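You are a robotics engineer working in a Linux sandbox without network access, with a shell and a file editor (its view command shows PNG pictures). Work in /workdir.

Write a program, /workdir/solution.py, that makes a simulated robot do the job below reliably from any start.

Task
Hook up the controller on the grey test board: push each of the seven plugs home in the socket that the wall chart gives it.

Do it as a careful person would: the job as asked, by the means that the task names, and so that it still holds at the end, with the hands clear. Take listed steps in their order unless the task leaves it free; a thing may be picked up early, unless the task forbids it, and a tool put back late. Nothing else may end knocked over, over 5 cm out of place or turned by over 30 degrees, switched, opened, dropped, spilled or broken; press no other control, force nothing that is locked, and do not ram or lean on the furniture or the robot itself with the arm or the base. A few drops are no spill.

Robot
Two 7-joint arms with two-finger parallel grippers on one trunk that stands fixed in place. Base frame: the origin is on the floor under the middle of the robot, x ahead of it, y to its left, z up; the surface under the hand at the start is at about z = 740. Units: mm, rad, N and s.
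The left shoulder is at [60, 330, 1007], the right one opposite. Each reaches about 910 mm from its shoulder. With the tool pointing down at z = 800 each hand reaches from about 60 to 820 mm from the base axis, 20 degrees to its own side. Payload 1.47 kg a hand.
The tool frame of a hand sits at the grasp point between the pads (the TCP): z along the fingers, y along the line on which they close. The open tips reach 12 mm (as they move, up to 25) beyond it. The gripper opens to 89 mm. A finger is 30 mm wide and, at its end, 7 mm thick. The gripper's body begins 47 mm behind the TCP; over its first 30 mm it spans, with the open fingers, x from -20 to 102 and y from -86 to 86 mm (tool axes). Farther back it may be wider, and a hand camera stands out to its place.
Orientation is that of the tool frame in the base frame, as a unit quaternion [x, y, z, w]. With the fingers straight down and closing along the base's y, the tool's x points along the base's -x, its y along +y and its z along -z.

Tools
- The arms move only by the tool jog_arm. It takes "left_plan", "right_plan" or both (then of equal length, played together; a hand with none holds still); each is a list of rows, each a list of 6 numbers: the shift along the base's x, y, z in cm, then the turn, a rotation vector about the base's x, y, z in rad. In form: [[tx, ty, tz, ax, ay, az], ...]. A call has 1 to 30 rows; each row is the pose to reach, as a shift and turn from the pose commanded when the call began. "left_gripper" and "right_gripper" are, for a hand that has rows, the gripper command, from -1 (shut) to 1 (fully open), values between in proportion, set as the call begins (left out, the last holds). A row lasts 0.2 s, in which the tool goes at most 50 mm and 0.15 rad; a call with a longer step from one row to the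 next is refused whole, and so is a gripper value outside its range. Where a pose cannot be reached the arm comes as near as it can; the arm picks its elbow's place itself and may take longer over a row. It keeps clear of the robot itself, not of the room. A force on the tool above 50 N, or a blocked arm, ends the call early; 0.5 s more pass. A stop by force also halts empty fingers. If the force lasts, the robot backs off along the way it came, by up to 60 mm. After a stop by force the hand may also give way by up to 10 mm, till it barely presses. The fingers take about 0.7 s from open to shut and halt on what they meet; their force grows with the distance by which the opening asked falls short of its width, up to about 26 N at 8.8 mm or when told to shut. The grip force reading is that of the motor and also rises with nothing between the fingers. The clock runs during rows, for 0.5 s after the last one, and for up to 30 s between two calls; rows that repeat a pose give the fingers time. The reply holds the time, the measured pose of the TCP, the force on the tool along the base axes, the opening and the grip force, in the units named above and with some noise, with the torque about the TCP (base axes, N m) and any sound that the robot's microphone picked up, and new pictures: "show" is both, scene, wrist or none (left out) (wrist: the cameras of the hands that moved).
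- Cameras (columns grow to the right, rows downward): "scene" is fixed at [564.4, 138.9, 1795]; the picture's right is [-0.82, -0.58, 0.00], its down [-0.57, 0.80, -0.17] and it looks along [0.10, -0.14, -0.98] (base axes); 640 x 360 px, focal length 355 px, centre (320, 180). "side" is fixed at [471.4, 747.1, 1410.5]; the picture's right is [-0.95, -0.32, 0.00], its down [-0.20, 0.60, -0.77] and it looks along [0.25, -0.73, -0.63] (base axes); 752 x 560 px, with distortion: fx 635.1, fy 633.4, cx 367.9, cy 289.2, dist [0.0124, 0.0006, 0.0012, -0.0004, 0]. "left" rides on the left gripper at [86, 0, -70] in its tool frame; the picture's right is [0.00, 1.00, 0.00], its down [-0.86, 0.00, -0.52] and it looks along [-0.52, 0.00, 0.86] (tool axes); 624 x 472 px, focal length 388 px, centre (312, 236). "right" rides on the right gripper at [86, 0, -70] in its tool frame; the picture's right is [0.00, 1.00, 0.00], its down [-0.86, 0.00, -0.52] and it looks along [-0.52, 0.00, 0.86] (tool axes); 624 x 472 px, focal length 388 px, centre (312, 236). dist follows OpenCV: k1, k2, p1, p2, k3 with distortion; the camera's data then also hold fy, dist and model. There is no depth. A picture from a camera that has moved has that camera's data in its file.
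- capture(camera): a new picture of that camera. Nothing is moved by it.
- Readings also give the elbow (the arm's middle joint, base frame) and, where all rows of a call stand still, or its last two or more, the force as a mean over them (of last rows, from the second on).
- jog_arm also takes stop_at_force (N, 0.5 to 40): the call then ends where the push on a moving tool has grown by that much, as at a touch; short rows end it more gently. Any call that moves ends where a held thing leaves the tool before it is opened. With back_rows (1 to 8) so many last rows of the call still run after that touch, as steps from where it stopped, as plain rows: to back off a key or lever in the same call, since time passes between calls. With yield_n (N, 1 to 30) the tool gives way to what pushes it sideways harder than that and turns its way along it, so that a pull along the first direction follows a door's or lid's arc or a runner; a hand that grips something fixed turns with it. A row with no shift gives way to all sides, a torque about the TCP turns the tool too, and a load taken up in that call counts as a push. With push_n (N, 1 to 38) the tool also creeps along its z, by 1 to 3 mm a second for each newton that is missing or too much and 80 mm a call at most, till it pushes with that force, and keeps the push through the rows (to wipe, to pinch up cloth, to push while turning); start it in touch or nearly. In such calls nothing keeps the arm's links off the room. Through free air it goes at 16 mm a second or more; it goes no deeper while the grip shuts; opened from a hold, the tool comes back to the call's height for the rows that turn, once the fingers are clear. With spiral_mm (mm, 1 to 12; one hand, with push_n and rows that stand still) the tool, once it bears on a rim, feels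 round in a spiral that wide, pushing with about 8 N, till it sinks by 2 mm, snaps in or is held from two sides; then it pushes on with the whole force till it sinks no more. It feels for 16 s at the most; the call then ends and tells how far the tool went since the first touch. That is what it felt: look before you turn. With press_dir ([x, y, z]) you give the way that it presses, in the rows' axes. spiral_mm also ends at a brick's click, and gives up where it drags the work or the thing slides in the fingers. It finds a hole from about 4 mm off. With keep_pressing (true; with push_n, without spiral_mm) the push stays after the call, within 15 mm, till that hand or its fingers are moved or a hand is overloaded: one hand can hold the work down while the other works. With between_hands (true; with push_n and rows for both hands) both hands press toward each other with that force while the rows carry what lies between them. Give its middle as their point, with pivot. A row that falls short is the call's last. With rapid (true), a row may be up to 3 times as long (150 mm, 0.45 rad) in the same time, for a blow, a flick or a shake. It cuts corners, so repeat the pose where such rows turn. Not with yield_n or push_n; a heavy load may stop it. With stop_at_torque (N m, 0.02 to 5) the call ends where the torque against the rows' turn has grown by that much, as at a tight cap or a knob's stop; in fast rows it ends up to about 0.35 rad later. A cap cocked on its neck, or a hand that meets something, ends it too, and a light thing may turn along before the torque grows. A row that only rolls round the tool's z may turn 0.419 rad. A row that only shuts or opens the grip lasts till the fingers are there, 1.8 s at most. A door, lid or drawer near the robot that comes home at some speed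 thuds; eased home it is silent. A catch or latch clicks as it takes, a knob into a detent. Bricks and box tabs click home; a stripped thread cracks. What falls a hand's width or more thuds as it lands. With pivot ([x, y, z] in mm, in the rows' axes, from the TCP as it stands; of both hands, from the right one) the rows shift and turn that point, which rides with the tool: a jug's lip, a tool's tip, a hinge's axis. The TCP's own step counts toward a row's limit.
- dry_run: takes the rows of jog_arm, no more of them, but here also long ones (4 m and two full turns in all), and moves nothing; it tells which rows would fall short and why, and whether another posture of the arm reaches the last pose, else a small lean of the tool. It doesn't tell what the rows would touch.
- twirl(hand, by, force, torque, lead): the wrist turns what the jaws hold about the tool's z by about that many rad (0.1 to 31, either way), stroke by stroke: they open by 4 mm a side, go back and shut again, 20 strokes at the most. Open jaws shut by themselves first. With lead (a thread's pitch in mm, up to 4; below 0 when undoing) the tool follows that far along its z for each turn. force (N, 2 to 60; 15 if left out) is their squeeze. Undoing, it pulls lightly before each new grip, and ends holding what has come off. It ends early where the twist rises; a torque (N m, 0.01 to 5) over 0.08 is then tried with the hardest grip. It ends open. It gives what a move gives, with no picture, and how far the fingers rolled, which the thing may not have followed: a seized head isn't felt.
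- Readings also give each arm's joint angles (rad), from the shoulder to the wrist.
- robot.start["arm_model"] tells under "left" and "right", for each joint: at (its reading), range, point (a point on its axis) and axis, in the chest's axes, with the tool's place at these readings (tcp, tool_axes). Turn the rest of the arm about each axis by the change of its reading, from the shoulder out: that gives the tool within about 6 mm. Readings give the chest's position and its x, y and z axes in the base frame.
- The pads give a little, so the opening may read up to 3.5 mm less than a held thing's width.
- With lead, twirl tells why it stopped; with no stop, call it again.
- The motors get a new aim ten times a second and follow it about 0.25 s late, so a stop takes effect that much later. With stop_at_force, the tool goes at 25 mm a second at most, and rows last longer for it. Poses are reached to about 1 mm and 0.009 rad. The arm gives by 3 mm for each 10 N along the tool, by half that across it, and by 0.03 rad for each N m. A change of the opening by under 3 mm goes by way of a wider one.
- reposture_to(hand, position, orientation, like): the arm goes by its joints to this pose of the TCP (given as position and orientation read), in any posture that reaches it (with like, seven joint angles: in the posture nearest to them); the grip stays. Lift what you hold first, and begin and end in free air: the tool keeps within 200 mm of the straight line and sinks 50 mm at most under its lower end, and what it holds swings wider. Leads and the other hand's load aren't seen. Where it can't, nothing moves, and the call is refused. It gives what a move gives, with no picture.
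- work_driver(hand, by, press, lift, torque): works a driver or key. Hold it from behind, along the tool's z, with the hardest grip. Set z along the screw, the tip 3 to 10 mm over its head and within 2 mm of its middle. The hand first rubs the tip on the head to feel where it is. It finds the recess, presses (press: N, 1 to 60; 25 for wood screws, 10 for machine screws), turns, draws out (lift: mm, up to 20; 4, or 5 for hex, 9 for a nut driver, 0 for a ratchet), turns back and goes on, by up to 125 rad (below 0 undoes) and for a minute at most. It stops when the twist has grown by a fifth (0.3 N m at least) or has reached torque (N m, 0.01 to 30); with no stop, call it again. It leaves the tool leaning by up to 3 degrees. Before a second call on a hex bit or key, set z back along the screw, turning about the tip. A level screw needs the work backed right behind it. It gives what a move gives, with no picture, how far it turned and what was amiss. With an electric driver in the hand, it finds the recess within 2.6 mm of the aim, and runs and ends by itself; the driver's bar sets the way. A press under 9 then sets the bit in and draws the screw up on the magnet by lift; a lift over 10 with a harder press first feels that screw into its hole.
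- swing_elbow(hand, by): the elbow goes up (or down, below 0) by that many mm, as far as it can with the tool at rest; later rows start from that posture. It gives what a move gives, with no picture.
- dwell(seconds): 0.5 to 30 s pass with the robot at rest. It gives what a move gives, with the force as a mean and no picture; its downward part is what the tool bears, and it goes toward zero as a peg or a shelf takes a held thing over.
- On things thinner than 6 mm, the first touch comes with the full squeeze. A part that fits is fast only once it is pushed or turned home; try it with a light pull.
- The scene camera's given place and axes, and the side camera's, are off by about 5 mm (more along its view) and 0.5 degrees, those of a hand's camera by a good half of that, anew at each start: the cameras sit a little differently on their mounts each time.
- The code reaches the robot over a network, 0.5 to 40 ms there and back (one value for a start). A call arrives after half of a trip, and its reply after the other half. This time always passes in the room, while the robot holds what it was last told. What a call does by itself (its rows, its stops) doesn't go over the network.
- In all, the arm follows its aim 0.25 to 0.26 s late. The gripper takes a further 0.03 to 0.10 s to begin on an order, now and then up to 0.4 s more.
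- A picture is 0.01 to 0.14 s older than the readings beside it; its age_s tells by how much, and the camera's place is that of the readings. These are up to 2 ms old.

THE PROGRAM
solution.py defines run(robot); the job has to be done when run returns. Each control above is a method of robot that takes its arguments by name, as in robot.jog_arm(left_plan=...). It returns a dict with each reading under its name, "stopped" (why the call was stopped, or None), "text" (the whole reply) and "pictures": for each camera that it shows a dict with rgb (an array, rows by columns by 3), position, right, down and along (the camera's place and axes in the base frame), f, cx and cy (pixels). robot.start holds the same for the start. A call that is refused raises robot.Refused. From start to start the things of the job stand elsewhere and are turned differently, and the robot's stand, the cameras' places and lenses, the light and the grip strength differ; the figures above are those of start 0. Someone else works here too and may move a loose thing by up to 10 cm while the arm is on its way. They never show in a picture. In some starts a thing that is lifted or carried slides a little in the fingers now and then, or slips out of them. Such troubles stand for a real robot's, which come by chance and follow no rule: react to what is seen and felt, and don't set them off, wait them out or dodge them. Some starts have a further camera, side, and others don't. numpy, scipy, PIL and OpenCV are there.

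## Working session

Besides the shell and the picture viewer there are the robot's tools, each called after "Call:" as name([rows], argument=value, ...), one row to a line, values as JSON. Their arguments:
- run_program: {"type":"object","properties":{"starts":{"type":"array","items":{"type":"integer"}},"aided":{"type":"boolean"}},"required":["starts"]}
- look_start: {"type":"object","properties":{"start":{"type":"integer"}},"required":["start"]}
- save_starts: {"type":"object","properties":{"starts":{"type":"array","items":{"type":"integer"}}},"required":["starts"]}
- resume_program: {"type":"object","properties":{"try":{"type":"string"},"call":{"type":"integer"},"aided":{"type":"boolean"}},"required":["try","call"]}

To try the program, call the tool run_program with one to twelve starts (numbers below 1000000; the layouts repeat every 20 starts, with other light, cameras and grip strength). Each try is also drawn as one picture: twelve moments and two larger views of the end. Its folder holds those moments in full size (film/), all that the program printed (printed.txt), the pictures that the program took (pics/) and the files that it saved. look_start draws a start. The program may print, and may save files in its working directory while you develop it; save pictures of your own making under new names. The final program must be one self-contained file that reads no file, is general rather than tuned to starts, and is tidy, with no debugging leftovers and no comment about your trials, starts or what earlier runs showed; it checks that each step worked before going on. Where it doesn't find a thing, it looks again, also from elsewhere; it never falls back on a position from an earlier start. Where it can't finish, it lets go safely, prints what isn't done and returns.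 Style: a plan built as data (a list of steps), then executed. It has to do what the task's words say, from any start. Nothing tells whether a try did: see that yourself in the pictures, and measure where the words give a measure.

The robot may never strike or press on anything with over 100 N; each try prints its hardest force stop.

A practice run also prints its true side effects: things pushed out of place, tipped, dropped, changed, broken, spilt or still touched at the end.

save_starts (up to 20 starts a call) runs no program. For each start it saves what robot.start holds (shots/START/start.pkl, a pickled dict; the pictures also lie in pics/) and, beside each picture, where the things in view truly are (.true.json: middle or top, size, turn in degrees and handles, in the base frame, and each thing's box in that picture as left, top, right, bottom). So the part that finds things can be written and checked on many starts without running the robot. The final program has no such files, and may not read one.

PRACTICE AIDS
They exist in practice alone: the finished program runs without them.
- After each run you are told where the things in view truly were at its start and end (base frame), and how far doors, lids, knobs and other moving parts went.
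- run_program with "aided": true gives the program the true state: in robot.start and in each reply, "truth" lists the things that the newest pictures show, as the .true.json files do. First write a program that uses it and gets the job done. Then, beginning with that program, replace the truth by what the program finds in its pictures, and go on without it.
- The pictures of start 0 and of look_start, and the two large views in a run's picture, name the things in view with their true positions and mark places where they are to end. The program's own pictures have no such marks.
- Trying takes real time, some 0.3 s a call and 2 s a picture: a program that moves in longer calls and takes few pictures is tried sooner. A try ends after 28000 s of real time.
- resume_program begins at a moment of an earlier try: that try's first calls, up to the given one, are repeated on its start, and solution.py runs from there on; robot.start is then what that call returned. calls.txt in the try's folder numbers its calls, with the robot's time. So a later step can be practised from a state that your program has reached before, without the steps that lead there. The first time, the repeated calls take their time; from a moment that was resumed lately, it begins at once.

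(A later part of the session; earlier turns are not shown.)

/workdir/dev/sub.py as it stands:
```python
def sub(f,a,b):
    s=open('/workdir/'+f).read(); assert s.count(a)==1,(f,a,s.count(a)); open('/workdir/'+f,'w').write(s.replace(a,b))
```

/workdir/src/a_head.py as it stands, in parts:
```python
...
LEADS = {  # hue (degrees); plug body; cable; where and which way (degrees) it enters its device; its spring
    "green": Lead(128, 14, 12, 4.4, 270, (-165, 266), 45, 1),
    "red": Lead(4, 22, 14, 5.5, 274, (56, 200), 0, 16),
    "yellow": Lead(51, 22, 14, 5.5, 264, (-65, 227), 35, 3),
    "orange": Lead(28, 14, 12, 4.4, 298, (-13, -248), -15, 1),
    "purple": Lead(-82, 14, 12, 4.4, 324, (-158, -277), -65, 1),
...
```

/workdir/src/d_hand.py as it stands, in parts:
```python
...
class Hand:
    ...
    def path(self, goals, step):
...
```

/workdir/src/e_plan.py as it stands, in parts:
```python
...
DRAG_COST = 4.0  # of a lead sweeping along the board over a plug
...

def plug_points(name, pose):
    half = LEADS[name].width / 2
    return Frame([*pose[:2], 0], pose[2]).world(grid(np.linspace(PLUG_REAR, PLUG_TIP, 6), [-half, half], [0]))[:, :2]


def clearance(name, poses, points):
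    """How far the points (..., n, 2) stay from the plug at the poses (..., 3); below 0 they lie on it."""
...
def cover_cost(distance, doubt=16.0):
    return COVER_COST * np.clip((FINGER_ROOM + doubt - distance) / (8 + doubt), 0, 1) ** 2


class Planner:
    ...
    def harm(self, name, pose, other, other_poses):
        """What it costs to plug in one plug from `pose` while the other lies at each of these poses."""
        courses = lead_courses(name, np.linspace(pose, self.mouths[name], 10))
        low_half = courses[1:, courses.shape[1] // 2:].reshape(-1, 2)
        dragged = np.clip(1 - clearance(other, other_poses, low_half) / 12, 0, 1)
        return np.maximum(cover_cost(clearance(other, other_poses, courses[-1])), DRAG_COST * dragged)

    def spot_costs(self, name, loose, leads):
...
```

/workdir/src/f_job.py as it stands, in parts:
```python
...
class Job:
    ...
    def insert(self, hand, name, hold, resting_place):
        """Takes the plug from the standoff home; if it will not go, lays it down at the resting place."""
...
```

```bash
cd /workdir && cat src/f_job.py
```

```text
# ---------------------------------------------------------------- the job

OVERVIEW = (-133, 0, 256)  # of the TCP, in the rail frame
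OTHER_VIEWS = [(-183, 110, 256), (-183, -110, 256), (-83, 130, 256), (-83, -130, 256)]
SAFE_HEIGHT = 125.0  # of the TCP over the mouths: the finger tips clear everything on the board
CLOSE_HEIGHT = 110.0  # for a close look
CARRY_LIFT = 45.0
STANDOFF = -41.0  # of a plug that is sighted before it goes in
PUSHES = ((0.8, 22), (2.5, 24), (-1.2, 26), (4.5, 28), (-3.0, 28))  # height over the mouth's middle, and force
MOST_PROUD = 2.8  # how far out of its socket a plug that is home may seem
GRIPS = (-11, -8, -15, -19)  # of the TCP along the plug; the fingers end short of the shoulder
ENTRIES = (*range(-75, -20, 5), *range(0, 70, 5))  # from where the fingers may slide to a grip
TIPS_LOW, TIPS_HIGH = 2.8, 6.5  # over the board; high tips pass over a lead that lies flat
MOST_FAILURES = 7  # for one plug
MOST_STEPS = 60

Grip = namedtuple("Grip", "entry along height draw")
Hold = namedtuple("Hold", "plug in_hand backwards")


class Job:
    def __init__(self, robot):
        self.robot = robot
        self.left, self.right = self.hands = Hand(robot, "left"), Hand(robot, "right")
        self.active = self.rail = self.sockets = self.planner = None
        self.offered, self.latched, self.seated, self.loose, self.leads = set(), set(), {}, {}, {}
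        self.moved, self.failed, self.tried = Counter(), Counter(), {name: [] for name in LEADS}

    def attempt(self, step):
        """Carries out one step; True if it worked."""
        try:
            getattr(self, step.action)(*(item for item in step[1:] if item is not None))
        except (StepFailed, self.robot.Refused) as trouble:
            print(f"{step.action}: {trouble}")
            return False
        return True

    # -- moving about

    def rise(self, hand):
        climb = (self.rail.pos[2] if self.rail else BENCH_HEIGHT + 24) + SAFE_HEIGHT - hand.aim.pos[2]
        if climb > 20:
            top = tool_pose(hand.aim.pos + [0, 0, climb], wrap(hand.aim.yaw + np.pi))
            hand.move(Frame(hand.aim.pos + [0, 0, min(climb, 40)], top.rot),
                      top.shifted([min(hand.spare_reach(top.pos) - 12, 0), 0, 0]))

    def park(self, hand):
        self.let_go(hand)
        hand.travel(tool_pose([500, hand.side * 340, BENCH_HEIGHT + 280]))

    def use(self, hand):
        """Takes the other hand out of the way and brings this one over the board."""
        if self.active is not hand:
            self.park(self.right if hand is self.left else self.left)
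            self.active = hand
            self.rise(hand)
            hand.travel(self.viewing_pose(hand))

    def viewing_pose(self, hand, place=OVERVIEW):
        return tool_pose(hand.within_reach(self.rail.world(place)), self.rail.yaw)

    def look_from(self, hand, place=OVERVIEW):
        self.rise(hand)
        hand.move(self.viewing_pose(hand, place), gap=FULL_GAP)
        return hand.look()

    def reach(self, hand, *poses):
        """The least spare reach of a hand that carries a plug between these (x, y, yaw) of the rail frame."""
        places = [self.rail.world(np.multiply(pose, [1, 1, 0]) + [GRIPS[0], 0, 50]) for pose in poses]
        return np.min(np.broadcast_arrays(*map(hand.spare_reach, places)), axis=0) - 999 * hand.jammed

    def can_carry(self, *poses):
        return np.maximum(self.reach(self.left, *poses), self.reach(self.right, *poses)) > 10

    def best_hand(self, *poses):
        hand = max(self.hands, key=lambda hand: min(self.reach(hand, *poses), 40) + 15 * (hand is self.active))
        if self.reach(hand, *poses) < 10:
            hand = max(self.hands, key=lambda hand: self.reach(hand, *poses))
        self.use(hand)
        return hand

    def flat(self, plug):
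        return np.array([*self.rail.local(plug.pos)[:2], wrap(plug.yaw - self.rail.yaw)])

    @staticmethod
    def lying(hand, name, pose):
        return hand.rail.times(Frame([*pose[:2], LEADS[name].height / 2 - MOUTH_HEIGHT], pose[2]))

    # -- getting to know the place

    def find_sockets(self):
        guesses = guess_rails(View(self.robot.start["pictures"]["scene"]), 1)
        guesses += [Frame([x, y, guesses[0].pos[2]], 0.0) for x in (700, 620) for y in (50, -50, 150, -150)]
        for guess in guesses:
            self.rail = guess
            hand = self.left if guess.pos[1] > 0 else self.right
            self.use(hand)
            self.rail = find_rail(self.look_from(hand))
            if self.rail:
                return
        raise StepFailed("the row of sockets was not found")

    def read_chart(self):
        hand = self.active
        for back, sideways, height, pitch in ((-90, 0, 240, 0.95), (-120, 40, 300, 0.8), (-60, -40, 200, 1.05)):
            hand.move(tool_pose(self.rail.world([back, sideways, height]), self.rail.yaw, pitch))
            self.sockets = read_chart(hand.look(), self.rail)
            if self.sockets:
                break
        hand.travel(self.viewing_pose(hand))
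        if not self.sockets:
            raise StepFailed("the wall chart could not be read")
        self.planner = Planner(self.sockets, self.can_carry)

    def calibrate(self, hand):
        """Finds this hand's camera error and the sockets as this arm sees and feels them."""
        self.use(hand)
        views = [self.look_from(hand)]
        for yaw, pitch, height in ((0.7, 0.0, 125), (0.0, 0.3, 110), (0.0, 0.0, 110)):
            pos = hand.within_reach(self.rail.world([-30, hand.side * 50, height]), 25)
            hand.move(tool_pose(pos, self.rail.yaw + hand.side * yaw, pitch))
            views.append(hand.look())
        rail, _, share = calibrate(views, find_rail(views[0]) or self.rail)
        if share < 0.3:
            raise StepFailed("the sockets did not match in the hand's pictures")
        board = self.feel_board(hand, TopView(views[0], rail, np.arange(-200, 0, 1.0), np.arange(-180, 180, 1.0)))
        rail, mount, share = calibrate(views, rail, board + MOUTH_HEIGHT)
        if share < 0.45:
            raise StepFailed("what the hand saw and what it felt do not agree")
        self.rail, hand.rail, hand.mount = rail, rail, mount

    def feel_board(self, hand, top):
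        """Touches a bare spot of the board with the finger tips and returns its height."""
        bare = (top.clear > 0) & ~top.leads & (top.white < 0.6)
        room = cv2.distanceTransform(np.pad(bare, 1).astype(np.uint8), cv2.DIST_L2, 3)[1:-1, 1:-1] * top.step
        spots = top.rail.world(top.cells * [1, 1, 0]) + [0, 0, finger_tip(0) - MOUTH_HEIGHT]
        merit = np.minimum(room, 32) - 0.02 * np.abs(top.cells[..., 1] - hand.side * 50)
        spot = tool_pose(spots.reshape(-1, 3)[np.argmax(merit - 99 * (hand.spare_reach(spots) < 30))], top.rail.yaw)
        hand.move(spot.shifted([0, 0, 100]), spot.shifted([0, 0, 25]), step=25, gap=0)
        touched = hand.touches(spot.shifted([0, 0, 7]), 4, 4) or hand.touches(spot.shifted([0, 0, -10]), 1, 3)
        height = hand.tool.pos[2] + PAD_GIVE
        self.rise(hand)
        if not touched or abs(height - spot.pos[2]) > 6:
            raise StepFailed("the board was not where it was seen")
        return height - finger_tip(0)

    def unseen(self):
        """Black comes last, as shadows and dark parts can look like its lead."""
        return sorted((name for name in LEADS if name not in {**self.seated, **self.loose}), key="black".__eq__)

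    def home(self):
        return self.latched & set(self.seated)

    def survey(self):
        """Finds each plug, in its socket or on the board; looks from elsewhere for those not seen."""
        last_seen = {name: (*self.flat(plug)[:2] + [10, 0], CLOSE_HEIGHT) for name, plug in self.loose.items()}
        self.seated, self.loose, self.leads = {}, {}, {}
        for place in [OVERVIEW] + OTHER_VIEWS:
            if self.unseen():
                self.attempt(Step("search", place))
        for name, place in last_seen.items():
            if name in self.unseen():
                self.attempt(Step("search", place))

    def search(self, place):
        hand = self.active if place == OVERVIEW else self.best_hand([*place[:2], 0])
        top = TopView(self.look_from(hand, place), hand.rail, np.arange(-280, 10, 1.0), np.arange(-300, 280, 1.0))
        for name in self.unseen():
            self.leads[name] = top.lead_points(name)
            if name in self.offered and (plug := top.find_seated(name, self.sockets[name])):
                self.seated[name] = plug
        for name in self.unseen():
            if name not in self.latched or top.shows_socket(self.sockets[name]):
                if plug := top.find_plug(name, {**self.seated, **self.loose}):
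                    self.loose[name] = plug
                    self.latched.discard(name)

    def close_look(self, hand, name):
        """Looks at the plug from just above, and follows it if it has been moved."""
        for _ in range(3):
            x, y, _ = self.flat(self.loose[name])
            top = TopView(self.look_from(hand, (x + 10, y, CLOSE_HEIGHT)), hand.rail,
                          np.arange(x - 90, x + 70, 0.5), np.arange(y - 110, y + 110, 0.5))
            plug = top.find_plug(name, self.seated)
            if plug is None:
                break
            shift, self.loose[name] = np.linalg.norm(plug.pos - self.loose[name].pos), plug
            if shift < 25:
                return top
        raise StepFailed(f"the {name} plug is not where it was")

    # -- taking and leaving a plug

    def crowding(self, top, name, along):
        """What it costs to bring the fingers down at this place along the plug."""
        plug, half = self.loose[name], LEADS[name].width / 2
        beside, pressed, across = top.leads_at(name, plug, along - 18, along + 18)
        place = self.flat(plug.shifted(along * plug.axes[:, 0]))
        fingers = Frame([*place[:2], 0], place[2])
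        others = [plug_points(other, self.flat(frame)) for other, frame in {**self.seated, **self.loose}.items()
                  if other != name]
        near = np.abs(fingers.local(np.pad(np.vstack([[(999, 999)], *others]), ((0, 0), (0, 1)))))
        blocked = np.any((near[:, 0] < 19) & (near[:, 1] < half + FINGER_ROOM))
        corners = fingers.world(grid([-15, 15], [-half - FINGER_ROOM, half + FINGER_ROOM], [0]))
        outside = corners[:, 0].max() > -5 or corners[:, 1].max() > MOTOR_FACE - 8
        return 3 * beside + 12 * pressed + 40 * across + 5 * blocked + 20 * outside

    def choose_grip(self, top, name):
        """The grip with most room.  Where none has room, the fingers come down before or behind the
        plug and slide along it, which pushes a lead that lies across it out of their way."""
        plug, tried, options = self.loose[name], self.tried[name], []
        draw = -35 * (top.leads_at(name, plug, 0, PLUG_TIP)[2] > 0.05)
        for rank, along in enumerate(GRIPS):
            height = TIPS_HIGH if top.leads_at(name, plug, along - 17, along + 17)[0] > 0.01 else TIPS_LOW
            options.append((0.1 * rank, Grip(along, along, height, draw)))
        for entry in ENTRIES:
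            along, draw = (GRIPS[2], entry - 5) if entry < 0 else (GRIPS[0], min(entry, -45 - self.flat(plug)[0]))
            options.append((1 + 0.012 * abs(entry - along), Grip(entry, along, TIPS_HIGH, draw)))
        _, grip = min((cost + self.crowding(top, name, grip.entry) + 0.9 * sum(abs(grip.entry - e) < 6 for e in tried),
                       grip) for cost, grip in options)
        tried.append(grip.entry)
        return grip

    def grasp(self, hand, name, plug, grip):
        lead = LEADS[name]
        yaw, backwards = hand.yaw_for(plug)
        entry, goal = (tool_pose(plug.world([along, 0, grip.height - lead.height / 2 + finger_tip(lead.width)]), yaw)
                       for along in (grip.entry, grip.along))
        opening = lead.width + 9 + 30 * abs(np.sin(yaw - plug.yaw))
        hand.move(entry.shifted([0, 0, 86 + self.rail.pos[2] - plug.pos[2]]), gap=opening)
        hand.jammed = abs(hand.gap - opening) > 8
        if hand.jammed:
            raise StepFailed(f"the {hand.name} gripper does not open")
        hand.move(entry.shifted([0, 0, 35]), step=20)
        if hand.touches(entry, 3, 4):
            if hand.tool.pos[2] - entry.pos[2] + grip.height > TIPS_HIGH - 1:
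                raise StepFailed(f"a finger met something beside the {name} plug")
            hand.jog([hand.aim.shifted([0, 0, 1.2])])
        if grip.entry != grip.along and hand.touches(goal, 4, 7):
            raise StepFailed(f"the fingers could not slide up to the {name} plug")
        hand.set_gap(0)
        if abs(hand.gap - lead.width) > 1.5:
            raise StepFailed(f"the {name} plug is not between the fingers")
        x, _, z = hand.tool.local(plug.pos)
        in_hand = Frame([x, 0, z], FINGERS_DOWN * turn(np.pi * backwards))
        return Hold(hand.tool.times(in_hand), in_hand, backwards)

    def take(self, hand, name):
        """Takes a loose plug.  One that had to be drawn out from under something, or could be had
        only backwards, is laid down again so that it can be taken well; then None is returned."""
        grip = self.choose_grip(self.close_look(hand, name), name)
        hold = self.grasp(hand, name, self.loose[name], grip)
        self.tried[name].clear()
        if abs(grip.draw) > 5:
            self.put_down(hand, name, hold, hold.plug.shifted(grip.draw * hold.plug.axes[:, 0] * [1, 1, 0]), 1.5)
        elif hold.backwards:
            self.put_down(hand, name, hold, Frame(hold.plug.pos, self.rail.yaw), 12)
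        else:
            return hold

    def carry(self, hand, name, hold, goal, lift, stop_over=0.0):
        """Lifts the held plug, takes it across and lowers it to `stop_over` above the goal."""
        end, gap = goal.times(hold.in_hand.inverse()), hand.gap
        start, level = hand.aim, hand.aim.pos[2] + lift
        hand.move(start.shifted([0, 0, min(lift, 7)]), start.shifted([0, 0, lift]),
                  end.shifted([0, 0, level - end.pos[2]]), end.shifted([0, 0, min(stop_over, level - end.pos[2])]),
                  step=14)
        if hand.gap < gap - 2:
            raise StepFailed(f"the {name} plug slipped out of the fingers")
        return end

    def put_down(self, hand, name, hold, goal, lift):
        end = self.carry(hand, name, hold, goal, lift, 12)
        hand.touches(end.shifted([0, 0, -0.5]), 2, 3)
        self.let_go(hand)

    def let_go(self, hand):
        if hand.gap < 40:
            hand.set_gap(max(hand.gap, 12) + 9)
        self.rise(hand)

    # -- the steps

    def set_aside(self, name, spot):
        hand = self.best_hand(self.flat(self.loose[name]), spot)
        hold = self.take(hand, name)
        if hold:
            self.moved[name] += 1
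            self.put_down(hand, name, hold, self.lying(hand, name, spot), CARRY_LIFT / 2)

    def plug_in(self, name, number):
        hand = self.best_hand(self.flat(self.loose[name]), self.planner.mouths[name])
        hold = self.take(hand, name)
        if hold:
            self.carry(hand, name, hold, hand.rail.times(Frame([STANDOFF, socket_y(number), 0], 0.0)), CARRY_LIFT)
            self.insert(hand, name, hold, Frame(hold.plug.pos, hold.plug.yaw))

    def insert(self, hand, name, hold, resting_place):
        """Takes the plug from the standoff home; if it will not go, lays it down at the resting place."""
        self.offered.add(name)
        standoff = hand.aim
        ready = standoff.shifted(16 * hand.rail.axes[:, 0] + self.sight(hand, name, hold))
        for height, force in PUSHES:
            hand.move(ready.shifted([0, 0, height]), step=5)
            if self.push_home(hand, name, force):
                return
        hand.move(standoff, step=8)
        self.put_down(hand, name, hold, resting_place, CARRY_LIFT / 2)
        raise StepFailed(f"the {name} plug would not go into socket {self.sockets[name]}")

    def sight(self, hand, name, hold):
        """The shift that puts the held plug's nose in line with its socket, from a picture of both."""
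        view, tool = hand.look(), hand.tool
        view.clear[:] = 1
        nose, nose_share = fit_edges([view], lambda *_: held_outline(name), tool.times(hold.in_hand).shifted,
                                     [0, 0, 0], [2, 1, 0.05], (9, 5, 2.5, 2))
        socket, socket_share = fit_edges([view], lambda *_: socket_edges(self.sockets[name]), hand.rail.shifted,
                                         [0, 0, 0], [0.05, 1, 1], (5, 3, 2))
        return socket * [0, 1, 0] * (socket_share > 0.35) - nose * (nose_share > 0.45)

    def push_home(self, hand, name, force):
        """Pushes the held plug straight in and tries it with a light pull; if it is fast, lets go and
        returns True.  One that has not snapped may be only wedged, and is tried a little harder."""
        ahead, gap = hand.rail.axes[:, 0], hand.gap
        hand.touches(hand.aim.shifted(32 * ahead), 1.2, force)
        snapped, pushed = "snap" in hand.reply["text"], hand.tool
        hand.touches(Frame(pushed.pos - 9 * ahead, hand.aim.rot), 0.6, 4 if snapped else 10)
        if hand.gap < gap - 2:
            raise StepFailed(f"the {name} plug left the fingers at the socket")
        if (pushed.pos - hand.tool.pos) @ ahead > 4:
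            return False
        self.latched.add(name)
        self.let_go(hand)
        return True

    def press_home(self, name, number):
        """For a plug that sits in its socket but is not home."""
        hand, plug = self.best_hand(self.planner.mouths[name]), self.seated[name]
        self.rise(hand)
        plug = hand.rail.times(Frame([self.flat(plug)[0], socket_y(number), 0], 0.0))
        hold = self.grasp(hand, name, plug, Grip(GRIPS[2], GRIPS[2], 0.0, 0))
        if not self.push_home(hand, name, PUSHES[-1][1]):
            hand.move(hand.rail.times(Frame([STANDOFF, socket_y(number), 0], 0.0)).times(hold.in_hand.inverse()), step=5)
            self.insert(hand, name, hold, self.lying(hand, name, [-100, socket_y(number), 0]))

    def inspect(self):
        """Looks down on the row from steeply above, where it shows if a plug stands proud."""
        unchecked = self.home()
        for y in (0, 90, -90):
            if unchecked:
                hand = self.best_hand([-30, y, 0])
                top = TopView(self.look_from(hand, (-30, y, OVERVIEW[2])), hand.rail,
                              np.arange(-110, 10, 0.5), np.arange(-190, 190, 0.5))
                for name in [name for name in unchecked if top.shows_socket(self.sockets[name])]:
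                    unchecked.remove(name)
                    plug = top.find_seated(name, self.sockets[name])
                    if not plug or hand.rail.local(plug.pos)[0] < -PLUG_SHOULDER - MOST_PROUD:
                        self.latched.remove(name)
                        self.failed[name] += 2

    # -- the whole

    def make_plan(self):
        hopeful = [name for name in LEADS if self.failed[name] < MOST_FAILURES and name not in self.home()]
        loose = {name: self.flat(self.loose[name]) for name in hopeful if name in self.loose}
        return ([Step("press_home", name, self.sockets[name]) for name in hopeful if name in self.seated]
                + self.planner.plan(loose, self.leads, self.moved, self.failed) + [Step("inspect")])

    def went_as_planned(self, step, home):
        """Looks at the board; True if the step's plug is where it should be and the others have stayed."""
        expected = {name: self.flat(plug) for name, plug in self.loose.items() if name != step.subject}
        if step.action == "set_aside":
            expected[step.subject] = step.target
        elif step.subject:
            home = home | {step.subject}
        self.survey()
        return (home == self.home() and set(expected) == set(self.loose)
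                and all(np.linalg.norm((self.flat(self.loose[name]) - pose) * [1, 1, 30]) < 10
                        for name, pose in expected.items()))

    def prepare(self):
        """Finds the sockets, reads the chart, calibrates the hands and finds the plugs; True if all worked."""
        steps = [Step("find_sockets"), Step("read_chart"), Step("calibrate", self.left),
                 Step("calibrate", self.right), Step("survey")]
        return all(any(self.attempt(step) for _ in range(4)) for step in steps)

    def wire_up(self):
        """Follows the plan while the board bears it out, and plans anew when it does not."""
        plan = self.make_plan()
        for _ in range(MOST_STEPS):
            if not plan:
                return
            step, home = plan.pop(0), self.home()
            if not self.attempt(step):
                self.failed[step.subject] += 1
                self.attempt(Step("let_go", self.active))
            if not self.went_as_planned(step, home):
                plan = self.make_plan()

    def finish(self):
        """Leaves the hands open and clear of the board, and tells what is not done."""
        for hand in sorted(self.hands, key=lambda hand: hand is not self.active):
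            self.attempt(Step("park", hand))
        missing = [name for name in LEADS if name not in self.home()]
        print("Not plugged in: " + ", ".join(missing) if missing else "All seven plugs are home.")


def run(robot):
    job = Job(robot)
    try:
        if job.prepare():
            job.wire_up()
    finally:
        job.finish()
```

```bash
cd /workdir && ls runs | tail -30 && python3 dev/drags.py 'runs/012*' && cat dev/drags.py dev/t_plan.py dev/layouts.py dev/load.py dev/mont.py
```

```text
007_start0
008_start1
008_start13
008_start4
008_start6
009_start13
009_start19
009_start3
010_start0
010_start2
010_start5
010_start7
010_start8
010_start9
011_start21
011_start22
011_start28
011_start36
012_start101
012_start102
012_start105
012_start106
012_start109
012_start110
012_start111
012_start113
012_start114
012_start115
012_start116
012_start117
== runs/012_start101
   bla(-37,-170,3) blu(-116,-57,10) gre(-83,40,-8) ora(-82,-94,-10) pur(-100,-9,12) red(-85,175,11) yel(-67,103,-2)
   s:yel[-125,88,0]{yel(-67,103,-2)>(-118,85,-26)} RED GRE YEL s:ora[-125,-175,0]{ora(-82,-93,-10)>(-125,-171,-19)} BLA{ora(-125,-171,-19)>(-128,-166,-16)} BLU{ora(-128,-166,-16)>(-95,-159,-26)} PUR ORA ORA
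== runs/012_start102
   bla(-107,-168,6) blu(-75,-27,-1) gre(-97,64,-11) ora(-126,-103,-4) pur(-133,-14,9) red(-125,181,3) yel(-93,125,1)
   s:yel[-138,125,0]{yel(-93,125,1)>(-127,116,-15)} RED s:gre[-150,50,0]{gre(-98,64,-11)>(-150,46,-19)} YEL GRE BLA s:ora[-112,-88,0]{ora(-126,-103,-3)>(-112,-88,-1)} BLU ORA PUR PUR
== runs/012_start105
   bla(-63,-190,5) blu(-140,-52,7) gre(-130,30,-5) ora(-102,-101,-9) pur(-80,-20,10) red(-125,132,-2) yel(-135,78,3)
   RED GRE YEL s:ora[-125,-162,0]{ora(-102,-103,-9)>(-131,-164,-20)} BLA s:pur[-125,0,0]{pur(-79,-19,11)>(-123,1,16)} ORA BLU PUR PUR
== runs/012_start106
   bla(-72,-184,4) blu(-86,-49,10) gre(-146,48,-7) ora(-67,-139,-11) pur(-81,0,1) red(-120,134,1) yel(-95,86,-2)
   s:yel[-175,100,0]{yel(-95,86,-2)>(-166,94,-29)} RED GRE YEL s:ora[-125,-162,0]{ora(-67,-138,-11)>(-118,-157,0)} BLA BLU{ora(-119,-157,0)>(-101,-148,1)} PUR ORA ORA
== runs/012_start109
   bla(-96,-188,9) blu(-94,-57,9) gre(-133,36,-5) ora(-117,-137,-5) pur(-124,-23,2) red(-131,160,9) yel(-107,104,3)
   s:yel[-138,100,0]{yel(-107,104,3)>(-135,97,-10)} RED YEL GRE BLA s:blu[-125,-62,0]{blu(-95,-57,9)>(-124,-61,6)} ORA BLU PUR PUR
== runs/012_start110
   bla(-98,-187,0) blu(-85,-50,0) gre(-101,41,-4) ora(-69,-138,-8) pur(-83,-17,8) red(-95,133,-1) yel(-102,86,-7)
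   s:yel[-125,88,0]{yel(-102,86,-7)>(-120,86,-13)} RED GRE YEL s:ora[-125,-100,0]{ora(-69,-139,-7)>(-119,-99,19)} BLA BLU{ora(-120,-99,19)>(-87,-122,23)} PUR ORA !plug_in: the fingers could not slide up to the orange plug{ora(-87,-122,23)>(-79,-131,13)} s:bla[-125,-88,0]{bla(-64,-90,25)>(-111,-85,14) ora(-79,-131,13)>(-76,-132,0)} ORA !plug_in: a finger met something beside the orange plug{ora(-76,-132,0)>(-77,-132,7)} ORA !plug_in: the orange plug is not where it was{ora(-77,-132,7)>(-77,-132,10)} ORA !plug_in: the orange plug is not where it was{ora(-77,-132,10)>(-77,-131,-2)} ORA !plug_in: the orange plug is not where it was{ora(-77,-131,-2)>(-77,-131,-3)} ORA !plug_in: the orange plug is not where it was{ora(-77,-131,-3)>(-77,-131,0)} ORA !plug_in: the orange plug is not where it was{ora(-77,-131,0)>(-77,-131,-1)} BLA BLA
== runs/012_start111
   bla(-39,-190,6) blu(-104,-72,0) gre(-94,46,-5) ora(-116,-136,-7) pur(-106,-8,9) red(-110,145,12) yel(-102,93,-2)
   s:yel[-150,88,0]{yel(-102,93,-2)>(-143,85,-22)} RED GRE{yel(-143,85,-22)>(-108,118,0)} YEL{yel(-108,118,0)>(-180,112,-34)} YEL s:ora[-125,-175,0]{ora(-115,-136,-6)>(-125,-173,-17)} BLU{ora(-125,-173,-17)>(-113,-170,-25)} PUR{ora(-113,-170,-25)>(-108,-168,-30)} BLA ORA ORA
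== runs/012_start113
   bla(-96,-172,8) blu(-134,-54,0) gre(-104,63,-15) ora(-118,-111,3) pur(-96,-18,7) red(-58,167,5) yel(-59,112,-5)
   s:gre[-150,50,0]{gre(-104,63,-15)>(-148,47,-22)} YEL RED GRE BLA s:pur[-125,-12,0]{pur(-96,-19,8)>(-123,-13,5)} ORA BLU PUR PUR
== runs/012_start114
   bla(-100,-157,-1) blu(-114,-58,-3) gre(-150,30,-7) ora(-103,-91,-2) pur(-110,-3,2) red(-130,138,3) yel(-74,108,-4)
   s:yel[-125,88,0]{yel(-74,108,-4)>(-120,84,-29)} RED !plug_in: the red plug would not go into socket 2{red(-130,137,3)>(-133,129,-20)} BLA BLU ORA PUR RED YEL !plug_in: the left hand did not get there (stopped in row 10 (left hand{yel(-121,84,-29)>(-103,86,-21)} YEL GRE GRE
== runs/012_start115
   bla(-111,-164,4) blu(-136,-60,2) gre(-154,63,2) ora(-126,-115,-11) pur(-78,-24,5) red(-117,147,2) yel(-75,81,4)
   s:yel[-175,112,0]{yel(-75,81,4)>(-160,88,-30)} RED GRE{gre(-153,63,0)>(-196,62,-6) yel(-160,88,-30)>(-148,91,-23)} GRE YEL BLA s:pur[-125,-12,0]{pur(-77,-25,5)>(-123,-13,8)} ORA BLU PUR PUR
== runs/012_start116
   bla(-99,-176,3) blu(-133,-63,8) gre(-90,49,-6) ora(-76,-87,-6) pur(-73,-13,0) red(-115,139,2) yel(-97,94,-6)
   s:yel[-150,88,0]{yel(-97,94,-6)>(-146,84,-27)} RED GRE{yel(-146,84,-27)>(-103,124,-11)} YEL{yel(-103,124,-11)>(-174,132,-23)} YEL{gre(-52,151,32)>(-46,160,37) yel(-174,132,-23)>(-128,115,-17)} YEL{gre(-46,160,37)>(-67,156,22) yel(-128,115,-17)>(-158,118,-21)} YEL !plug_in: the yellow plug is not where it was{yel(-158,118,-21)>(-158,118,-22)} s:ora[-125,-112,0]{ora(-75,-88,-6)>(-124,-113,-2)} BLA s:pur[-125,0,0]{pur(-73,-14,0)>(-126,0,1)} ORA BLU PUR YEL !plug_in: the yellow plug is not where it was{yel(-158,119,-22)>(-158,118,-21)} YEL !plug_in: the yellow plug is not where it was{yel(-158,118,-21)>(-158,118,-22)} YEL !plug_in: the yellow plug is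 not where it was{yel(-158,118,-22)>(-158,118,-21)} YEL !plug_in: the yellow plug is not where it was{yel(-158,118,-21)>(-158,118,-22)} YEL !plug_in: the yellow plug is not where it was{yel(-158,118,-22)>(-158,118,-22)} YEL !plug_in: the yellow plug is not where it was{yel(-158,118,-22)>(-158,118,-22)} GRE{gre(-67,156,22)>(-53,161,25) yel(-158,118,-22)>(-148,112,-23)} GRE{yel(-148,112,-23)>(-111,115,-13)} GRE
== runs/012_start117
   bla(-41,-184,5) blu(-100,-21,1) gre(-107,71,1) ora(-56,-107,-4) pur(-145,12,4) red(-56,142,13) yel(-127,107,-6)
   s:gre[-162,62,0] !set_aside: a finger met something beside the green plug{gre(-107,71,1)>(-106,71,1)} s:gre[-162,62,0]{gre(-106,71,1)>(-161,62,-7)} YEL RED s:ora[-88,-62,0]{ora(-56,-107,-4)>(-86,-62,19)} BLA BLU ORA PUR GRE GRE
import re,sys,glob
for d in sorted(sum((glob.glob(a) for a in sys.argv[1:]),[])):
    print('==',d); last=None; step=''; out=[]
    for l in open(d+'/printed.txt'):
        m=re.match(r'\d+ t=\S+ (set_aside|plug_in|press_home):(\w+):?(.*)',l)
        if m: step=(m[2][:3].upper() if m[1]=='plug_in' else m[1][0]+':'+m[2][:3]+m[3].replace(' ','')); who=m[2][:3]
        if re.match(r'\w+: ',l): step+=' !'+l.strip()[:70]
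        if l.startswith('    survey'):
            cur={n:tuple(map(int,(x,y,a))) for n,x,y,a in re.findall(r'(\w{3})\((-?\d+),(-?\d+),(-?\d+)\)',l)}
            if last is None: print('  ',' '.join(f'{n}{p}'.replace(' ','') for n,p in cur.items()))
            else:
                mv=[f'{n}{last[n]}>{p}'.replace(' ','') for n,p in cur.items() if n in last and (n==who or abs(p[0]-last[n][0])+abs(p[1]-last[n][1])+abs(p[2]-last[n][2])/2>9)]
                out.append(step+('{'+' '.join(mv)+'}' if mv else ''))
            last=cur
    print('  ',' '.join(out))
exec(open('/workdir/dev/load.py').read())
from layouts import *
SOCK={'green': 1, 'red': 2, 'yellow': 3, 'orange': 4, 'purple': 5, 'black': 6, 'blue': 7}
class Rb: pass
for s in range(20):
    rb=Rb(); rb.start=pickle.load(open(f'/workdir/shots/{s}/start.pkl','rb'))
    hands=[Hand(rb,'left'),Hand(rb,'right')]; rail=Frame([698,RAILY.get(s,40),764],0.)
    def can(a,b):
        pts=[rail.world(np.asarray(p)*[1,1,0]+[-11,0,40]) for p in (a,b)]
        return np.any([np.minimum(h.spare_reach(pts[0]),h.spare_reach(pts[1]))>10 for h in hands],axis=0)
    t=time.time(); P=Planner(SOCK,can)
    loose={n:np.array([x,y,np.radians(a)]) for n,(x,y,a) in plugs(s).items()}
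    leads={n:lead_courses(n,p)[0] for n,p in loose.items()}
    steps=P.plan(loose,leads,Counter(),Counter())
    out=[];home=[]
    for a,n,tg in steps:
        if a=='plug_in':
            c=min([float(clearance(n,loose[n],leads[o])) for o in home]+[99]); out.append(f'{n[:3].upper()}'+(f'[{c:.0f}]' if c<25 else '')); home.append(n); leads[n]=P.seated[n]
        else:
            out.append(f'{n[:3]}({loose[n][0]:.0f},{loose[n][1]:.0f}>{tg[0]:.0f},{tg[1]:.0f})'); loose[n]=tg; leads[n]=lead_courses(n,tg)[0]; home.append(n) if 0 else None
    print(s,len(steps),' '.join(out),round(time.time()-t,1))
import json,glob,numpy as np
def layout(s):
    T={}
    for f in glob.glob(f'/workdir/shots/{s}/pics/*.true.json'):
        for x in json.load(open(f))['things']: T[x['name']]=x
    return T
RAILY={6:-60,10:-10,19:-10,12:90,15:90,16:90,17:90,3:140}
def plugs(s):
    T=layout(s);Y=RAILY.get(s,40);out={}
    for n in 'red yellow green purple blue orange black'.split():
        p=T.get(n+' lead plug')
        if p: out[n]=(p['centre'][0]-698,p['centre'][1]-Y,((p['yaw']+90+90)%180)-90)
    return out
if __name__=='__main__':
    for s in range(20): print(f'{s:2d}',' '.join(f'{n[:3]}({x:4.0f},{y:4.0f},{a:3.0f})' for n,(x,y,a) in plugs(s).items()))
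import sys,pickle,time,json,glob
sys.path.insert(0,'/workdir/dev')
from mont import mont
exec(compile(''.join(open(f).read() for f in sorted(glob.glob('/workdir/src/*.py'))),'src','exec'))
np.set_printoptions(precision=2,suppress=True,linewidth=200)
def handview(r,h,mount=None):
    v=View(r['pictures'][h],mount); v.hide_fingers(Frame(r[h+'_position'],Rot.from_quat(r[h+'_orientation'])),r[h+'_finger_gap']); return v
def loadpic(png):
    d=json.load(open(png[:-4]+'.json')); d['rgb']=cv2.imread(png)[...,::-1]; return d
def topdown(png,rail,mount=None,level=2.5,step=0.5,lines=True):
    v=View(loadpic(png),mount) if isinstance(png,str) else png; xs=np.arange(-260,100,step); ys=np.arange(-300,300,step)
    rgb,seen=v.resample(v.rgb,rail.world(grid(xs,ys,[level-20]).reshape(len(xs),len(ys),3)))
    im=(rgb*seen[...,None])[::-1,::-1,::-1].astype('uint8').copy(); k=1/step
    if lines:
      for x in range(-250,100,50): cv2.line(im,(0,int((100-x)*k)),(int(600*k),int((100-x)*k)),(200,200,200),1); cv2.putText(im,str(x),(2,int((100-x)*k)-2),0,.4,(0,255,255))
      for y in range(-250,300,50): cv2.line(im,(int((300-y)*k),0),(int((300-y)*k),int(360*k)),(200,200,200),1); cv2.putText(im,str(y),(int((300-y)*k)+2,int(360*k)-5),0,.4,(0,255,255))
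    return im
import sys,cv2,numpy as np
def mont(files,cols,out,scale=1.0,labels=None):
    ims=[cv2.imread(f) if isinstance(f,str) else f for f in files]
    ims=[cv2.resize(i,None,fx=scale,fy=scale,interpolation=cv2.INTER_CUBIC if scale>1 else cv2.INTER_AREA) for i in ims]
    h=max(i.shape[0] for i in ims);w=max(i.shape[1] for i in ims)
    rows=(len(ims)+cols-1)//cols
    M=np.zeros((rows*h,cols*w,3),np.uint8)
    for k,i in enumerate(ims):
        M[k//cols*h:k//cols*h+i.shape[0],k%cols*w:k%cols*w+i.shape[1]]=i
        t=labels[k] if labels else (files[k][-32:] if isinstance(files[k],str) else str(k))
        cv2.putText(M,t,(k%cols*w+3,k//cols*h+14),0,0.45,(0,255,255),1)
    cv2.imwrite(out,M)
if __name__=='__main__':
    mont(sys.argv[4:],int(sys.argv[2]),sys.argv[1],float(sys.argv[3]))
```

```bash
cd /workdir && grep -E "survey|t=" runs/012_start116/printed.txt | head -24 | cut -c1-150; grep -E "survey|t=" runs/012_start110/printed.txt | head -28 | cut -c1-150; ls runs/012_start116 | head -80 | tr '\n' ' '
```

```text
0 t=0.0 find_sockets:None
6 t=8.1 read_chart:None
10 t=17.0 calibrate:left
22 t=34.7 calibrate:right
39 t=60.6 survey:None
    survey 41 home [] unl {} bla(-99,-176,3) blu(-133,-63,8) gre(-90,49,-6) ora(-76,-87,-6) pur(-73,-13,-0) red(-115,139,2) yel(-97,94,-6)
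41 t=62.8 set_aside:yellow:[-150, 88, 0]
    grip 47 Grip(entry=-11, along=-11, height=2.8, draw=np.int64(0)) [-95.82  93.01  -5.42]
    survey 57 home [] unl {} bla(-98,-177,3) blu(-133,-64,9) gre(-90,47,-2) ora(-75,-87,-6) pur(-72,-13,-1) red(-114,139,3) yel(-146,84,-27)
57 t=93.1 plug_in:red:2
    grip 59 Grip(entry=-11, along=-11, height=2.8, draw=np.int64(0)) [-114.17  138.94    2.65]
    survey 72 home ['red'] unl {} bla(-98,-177,3) blu(-133,-64,8) gre(-90,47,-2) ora(-75,-88,-6) pur(-72,-14,0) yel(-146,84,-27)
72 t=120.1 plug_in:green:1
    grip 74 Grip(entry=-11, along=-11, height=2.8, draw=np.int64(0)) [-90.03  47.21  -3.35]
    survey 87 home ['gre', 'red'] unl {} bla(-99,-177,3) blu(-133,-64,9) ora(-75,-87,-6) pur(-73,-13,-0) yel(-103,124,-11)
87 t=147.7 plug_in:yellow:3
    grip 89 Grip(entry=-75, along=-15, height=6.5, draw=-80) [-102.47  124.28   -7.69]
    survey 100 home ['red'] unl {} bla(-98,-177,3) blu(-133,-63,10) gre(-52,151,32) ora(-75,-87,-6) pur(-72,-14,1) yel(-174,132,-23)
100 t=171.8 plug_in:yellow:3
    grip 102 Grip(entry=65, along=-11, height=6.5, draw=65) [-173.43  132.19  -19.45]
    survey 113 home ['red'] unl {} bla(-99,-177,3) blu(-133,-64,8) gre(-46,160,37) ora(-75,-88,-6) pur(-73,-14,0) yel(-128,115,-17)
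113 t=196.8 plug_in:yellow:3
    grip 115 Grip(entry=-8, along=-8, height=2.8, draw=np.int64(-35)) [-127.99  115.57  -16.05]
    survey 125 home ['red'] unl {} bla(-99,-177,3) blu(-133,-63,9) gre(-67,156,22) ora(-75,-87,-6) pur(-73,-13,-0) yel(-158,118,-21)
0 t=0.0 find_sockets:None
6 t=8.6 read_chart:None
10 t=16.4 calibrate:left
26 t=39.5 calibrate:right
43 t=65.1 survey:None
    survey 45 home [] unl {} bla(-98,-187,-0) blu(-85,-50,-0) gre(-101,41,-4) ora(-69,-138,-8) pur(-83,-17,8) red(-95,133,-1) yel(-102,86,-7)
45 t=67.4 set_aside:yellow:[-125, 88, 0]
    grip 47 Grip(entry=-11, along=-11, height=2.8, draw=np.int64(0)) [-102.59   85.96   -7.54]
    survey 57 home [] unl {} bla(-99,-187,-0) blu(-85,-51,1) gre(-101,41,-4) ora(-69,-138,-8) pur(-83,-17,7) red(-94,133,-1) yel(-120,86,-13)
57 t=89.9 plug_in:red:2
    grip 63 Grip(entry=-11, along=-11, height=2.8, draw=np.int64(0)) [-94.56 132.62  -0.89]
    survey 76 home ['red'] unl {} bla(-98,-188,-0) blu(-85,-51,1) gre(-101,40,-4) ora(-68,-139,-8) pur(-83,-17,8) yel(-120,86,-13)
76 t=124.3 plug_in:green:1
    grip 78 Grip(entry=-11, along=-11, height=2.8, draw=np.int64(0)) [-101.1    39.99   -5.75]
    survey 91 home ['gre', 'red'] unl {} bla(-98,-187,-1) blu(-85,-51,2) ora(-69,-139,-8) pur(-83,-17,8) yel(-120,86,-13)
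91 t=151.8 plug_in:yellow:3
    grip 93 Grip(entry=-11, along=-11, height=2.8, draw=np.int64(0)) [-119.76   86.09  -12.64]
    survey 106 home ['gre', 'red', 'yel'] unl {} bla(-99,-187,-1) blu(-85,-51,2) ora(-69,-139,-7) pur(-83,-17,8)
106 t=178.7 set_aside:orange:[-125, -100, 0]
    grip 112 Grip(entry=-11, along=-11, height=2.8, draw=np.int64(0)) [ -69.01 -137.71   -7.36]
    survey 122 home ['gre', 'red', 'yel'] unl {} bla(-98,-186,-2) blu(-85,-51,2) ora(-119,-99,19) pur(-83,-17,7)
122 t=203.6 plug_in:black:6
    grip 124 Grip(entry=-11, along=-11, height=6.5, draw=np.int64(0)) [ -98.06 -184.36   -0.27]
    survey 137 home ['bla', 'gre', 'red', 'yel'] unl {} blu(-85,-50,2) ora(-120,-99,19) pur(-83,-17,8)
137 t=231.3 plug_in:blue:7
    grip 139 Grip(entry=-11, along=-11, height=2.8, draw=np.int64(0)) [-85.08 -49.98   2.58]
    survey 153 home ['bla', 'blu', 'gre', 'red', 'yel'] unl {} ora(-87,-122,23) pur(-83,-16,7)
153 t=258.5 plug_in:purple:5
c006_left.jpg c008_left.jpg c012_left.jpg c014_left.jpg c016_left.jpg c018_left.jpg c029_right.jpg c031_right.jpg c033_right.jpg c035_right.jpg c041_right.jpg c047_left.jpg c057_left.jpg c059_left.jpg c065_left.jpg c072_left.jpg c074_left.jpg c080_left.jpg c087_left.jpg c089_left.jpg c100_left.jpg c102_left.jpg c113_left.jpg c115_left.jpg c125_left.jpg c127_left.jpg c129_left.jpg c131_left.jpg c141_left.jpg c143_left.jpg c149_left.jpg c156_left.jpg c158_left.jpg c168_left.jpg c170_left.jpg c176_left.jpg c183_left.jpg c189_right.jpg c195_right.jpg c202_right.jpg c208_left.jpg c214_left.jpg c221_left.jpg c223_left.jpg c225_left.jpg c227_left.jpg c229_left.jpg c231_left.jpg c233_left.jpg c235_left.jpg c237_left.jpg c239_left.jpg c241_left.jpg c243_left.jpg c245_left.jpg c247_left.jpg c258_left.jpg c260_left.jpg c266_left.jpg c273_left.jpg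 c275_left.jpg c277_left.jpg calls.txt film film.png log.pkl pics pics.pkl printed.txt solution.py 
```

```bash
cd /workdir && R=runs/012_start116; S=runs/012_start110; python3 dev/mont.py /tmp/m.png 3 0.9 $R/c057_left.jpg $R/c072_left.jpg $R/c080_left.jpg $R/c087_left.jpg $S/c122_right.jpg $S/c137_right.jpg $S/c145_right.jpg $S/c153_right.jpg 2>&1 | tail -1; ls $S | tr '\n' ' ' | cut -c1-900
```

```text
c006_right.jpg c008_right.jpg c016_left.jpg c018_left.jpg c020_left.jpg c022_left.jpg c033_right.jpg c035_right.jpg c037_right.jpg c039_right.jpg c045_right.jpg c047_right.jpg c057_right.jpg c063_left.jpg c069_left.jpg c076_left.jpg c078_left.jpg c084_left.jpg c091_left.jpg c093_left.jpg c099_left.jpg c106_left.jpg c112_right.jpg c122_right.jpg c124_right.jpg c130_right.jpg c137_right.jpg c139_right.jpg c146_right.jpg c153_right.jpg c155_right.jpg c161_right.jpg c168_right.jpg c170_right.jpg c178_right.jpg c180_right.jpg c190_right.jpg c192_right.jpg c194_right.jpg c201_right.jpg c203_right.jpg c205_right.jpg c207_right.jpg c209_right.jpg c211_right.jpg c213_right.jpg c215_right.jpg c217_right.jpg c219_right.jpg c221_right.jpg c223_right.jpg c225_right.jpg c227_right.jpg c233_right.jpg c240_right.jpg c242_right.jpg c244_right.jpg calls.txt film film.png log.pkl pics pics.pkl printed.txt 
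```

```bash
cd /workdir && R=runs/012_start116; S=runs/012_start110; python3 dev/mont.py /tmp/m.png 3 0.95 $R/c072_left.jpg $R/c080_left.jpg $R/c087_left.jpg $S/c137_right.jpg $S/c146_right.jpg $S/c153_right.jpg 2>&1 | tail -1
```

```text
(no output)
```

View /tmp/m.png

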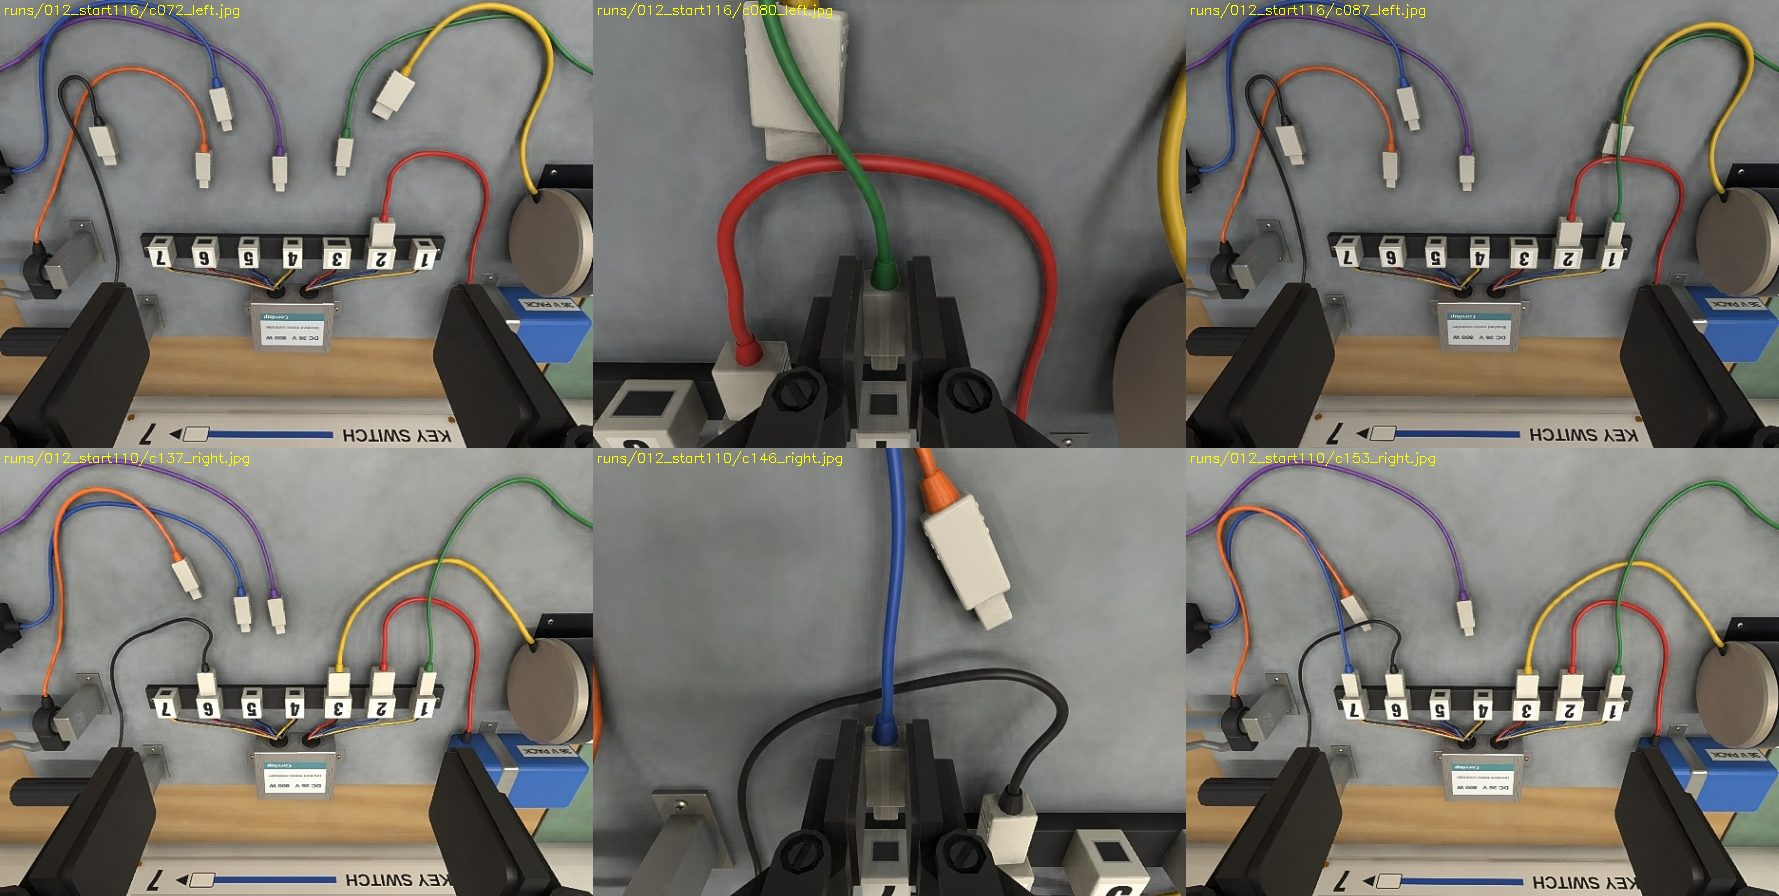

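```bash
cd /workdir && cp -r src src_bak_012 && cat dev/sub.py && python3 - <<'E'
import sys; sys.path.insert(0,'dev')
from sub import sub
sub('src/e_plan.py','''def plug_points(name, pose):''','''def lies_on(upper, lower):
    """The leads of one side lie on each other, with that from the device nearest the wall on top."""
    (x, y), (lower_x, lower_y) = LEADS[upper].anchor, LEADS[lower].anchor
    return y * lower_y > 0 and x > lower_x


def plug_points(name, pose):''')
sub('src/e_plan.py','''        return np.maximum(cover_cost(clearance(other, other_poses, courses[-1])), DRAG_COST * dragged)''','''        return np.maximum(cover_cost(clearance(other, other_poses, courses[-1])),
                          DRAG_COST * np.maximum(dragged, lies_on(other, name)))''')
E
python3 dev/t_plan.py
```

```text
def sub(f,a,b):
    s=open('/workdir/'+f).read(); assert s.count(a)==1,(f,a,s.count(a)); open('/workdir/'+f,'w').write(s.replace(a,b))
0 10 yel(-73,90>-138,112) RED YEL GRE ora(-67,-126>-125,-125) BLA blu(-68,-27>-125,-38) ORA BLU PUR 2.7
1 11 yel(-68,103>-138,125) RED gre(-84,40>-150,50) YEL GRE ora(-82,-94>-125,-100) BLA pur(-100,-9>-125,0) ORA BLU[21] PUR 2.5
2 10 yel(-92,125>-138,125) RED gre(-96,65>-150,50) YEL GRE BLA blu(-74,-26>-125,-62) ORA BLU PUR 2.5
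3 9 yel(-66,86>-138,100) RED gre(-119,48>-150,50) YEL GRE BLA ORA[22] BLU[17] PUR[20] 2.2
4 9 RED YEL[20] GRE[20] blu(-72,-69>-125,-62) BLA pur(-89,-3>-125,0) ORA BLU PUR 1.6
5 9 RED YEL GRE ora(-102,-101>-125,-112) BLA pur(-79,-19>-125,0) ORA BLU PUR 1.6
6 11 yel(-94,87>-175,112) RED YEL GRE[25] ora(-66,-139>-125,-162) BLA blu(-85,-49>-125,-62) pur(-80,1>-125,0) ORA BLU PUR 2.7
7 8 RED YEL GRE[21] ora(-74,-105>-125,-100) BLA ORA BLU PUR 1.5
8 11 yel(-62,113>-150,150) RED gre(-106,57>-150,50) YEL GRE blu(-68,-68>-125,-62) BLA pur(-81,-18>-125,-12) ORA[20] BLU PUR 2.5
9 9 yel(-107,104>-138,100) RED YEL GRE BLA blu(-94,-56>-125,-62) ORA[19] BLU PUR 2.2
10 12 yel(-102,86>-125,88) RED gre(-101,41>-175,50) YEL GRE ora(-68,-138>-125,-138) BLA blu(-85,-50>-125,-62) pur(-83,-16>-125,-12) ORA BLU PUR 3.3
11 10 yel(-102,93>-125,88) RED gre(-93,45>-175,50) YEL GRE BLA blu(-103,-72>-125,-75) ORA[17] BLU PUR[18] 2.5
12 9 RED gre(-142,67>-162,62) YEL GRE ora(-113,-115>-125,-112) BLA ORA BLU PUR 1.7
13 10 yel(-59,111>-138,138) RED gre(-103,62>-150,50) YEL GRE BLA pur(-96,-19>-125,-12) ORA[19] BLU PUR 2.2
14 9 yel(-74,109>-125,88) RED YEL GRE ora(-102,-90>-125,-100) BLA ORA BLU[22] PUR[24] 1.9
15 9 yel(-75,80>-175,125) RED YEL GRE[23] BLA pur(-77,-24>-125,-12) ORA BLU PUR 1.8
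16 11 yel(-96,93>-138,88) RED gre(-90,49>-50,138) YEL GRE[18] ora(-75,-87>-125,-112) BLA pur(-72,-13>-125,0) ORA BLU PUR 2.7
17 10 RED gre(-106,71>-162,62) YEL[23] GRE ora(-55,-107>-125,-125) BLA blu(-99,-22>-125,-38) ORA BLU PUR 1.8
18 9 RED YEL[17] GRE BLA pur(-74,-4>-125,0) blu(-93,-56>-125,-50) ORA BLU PUR 1.5
19 11 yel(-98,106>-138,125) RED YEL GRE ora(-59,-99>-125,-125) BLA pur(-92,-13>-125,-12) blu(-96,-65>-125,-75) ORA BLU PUR 2.0
```

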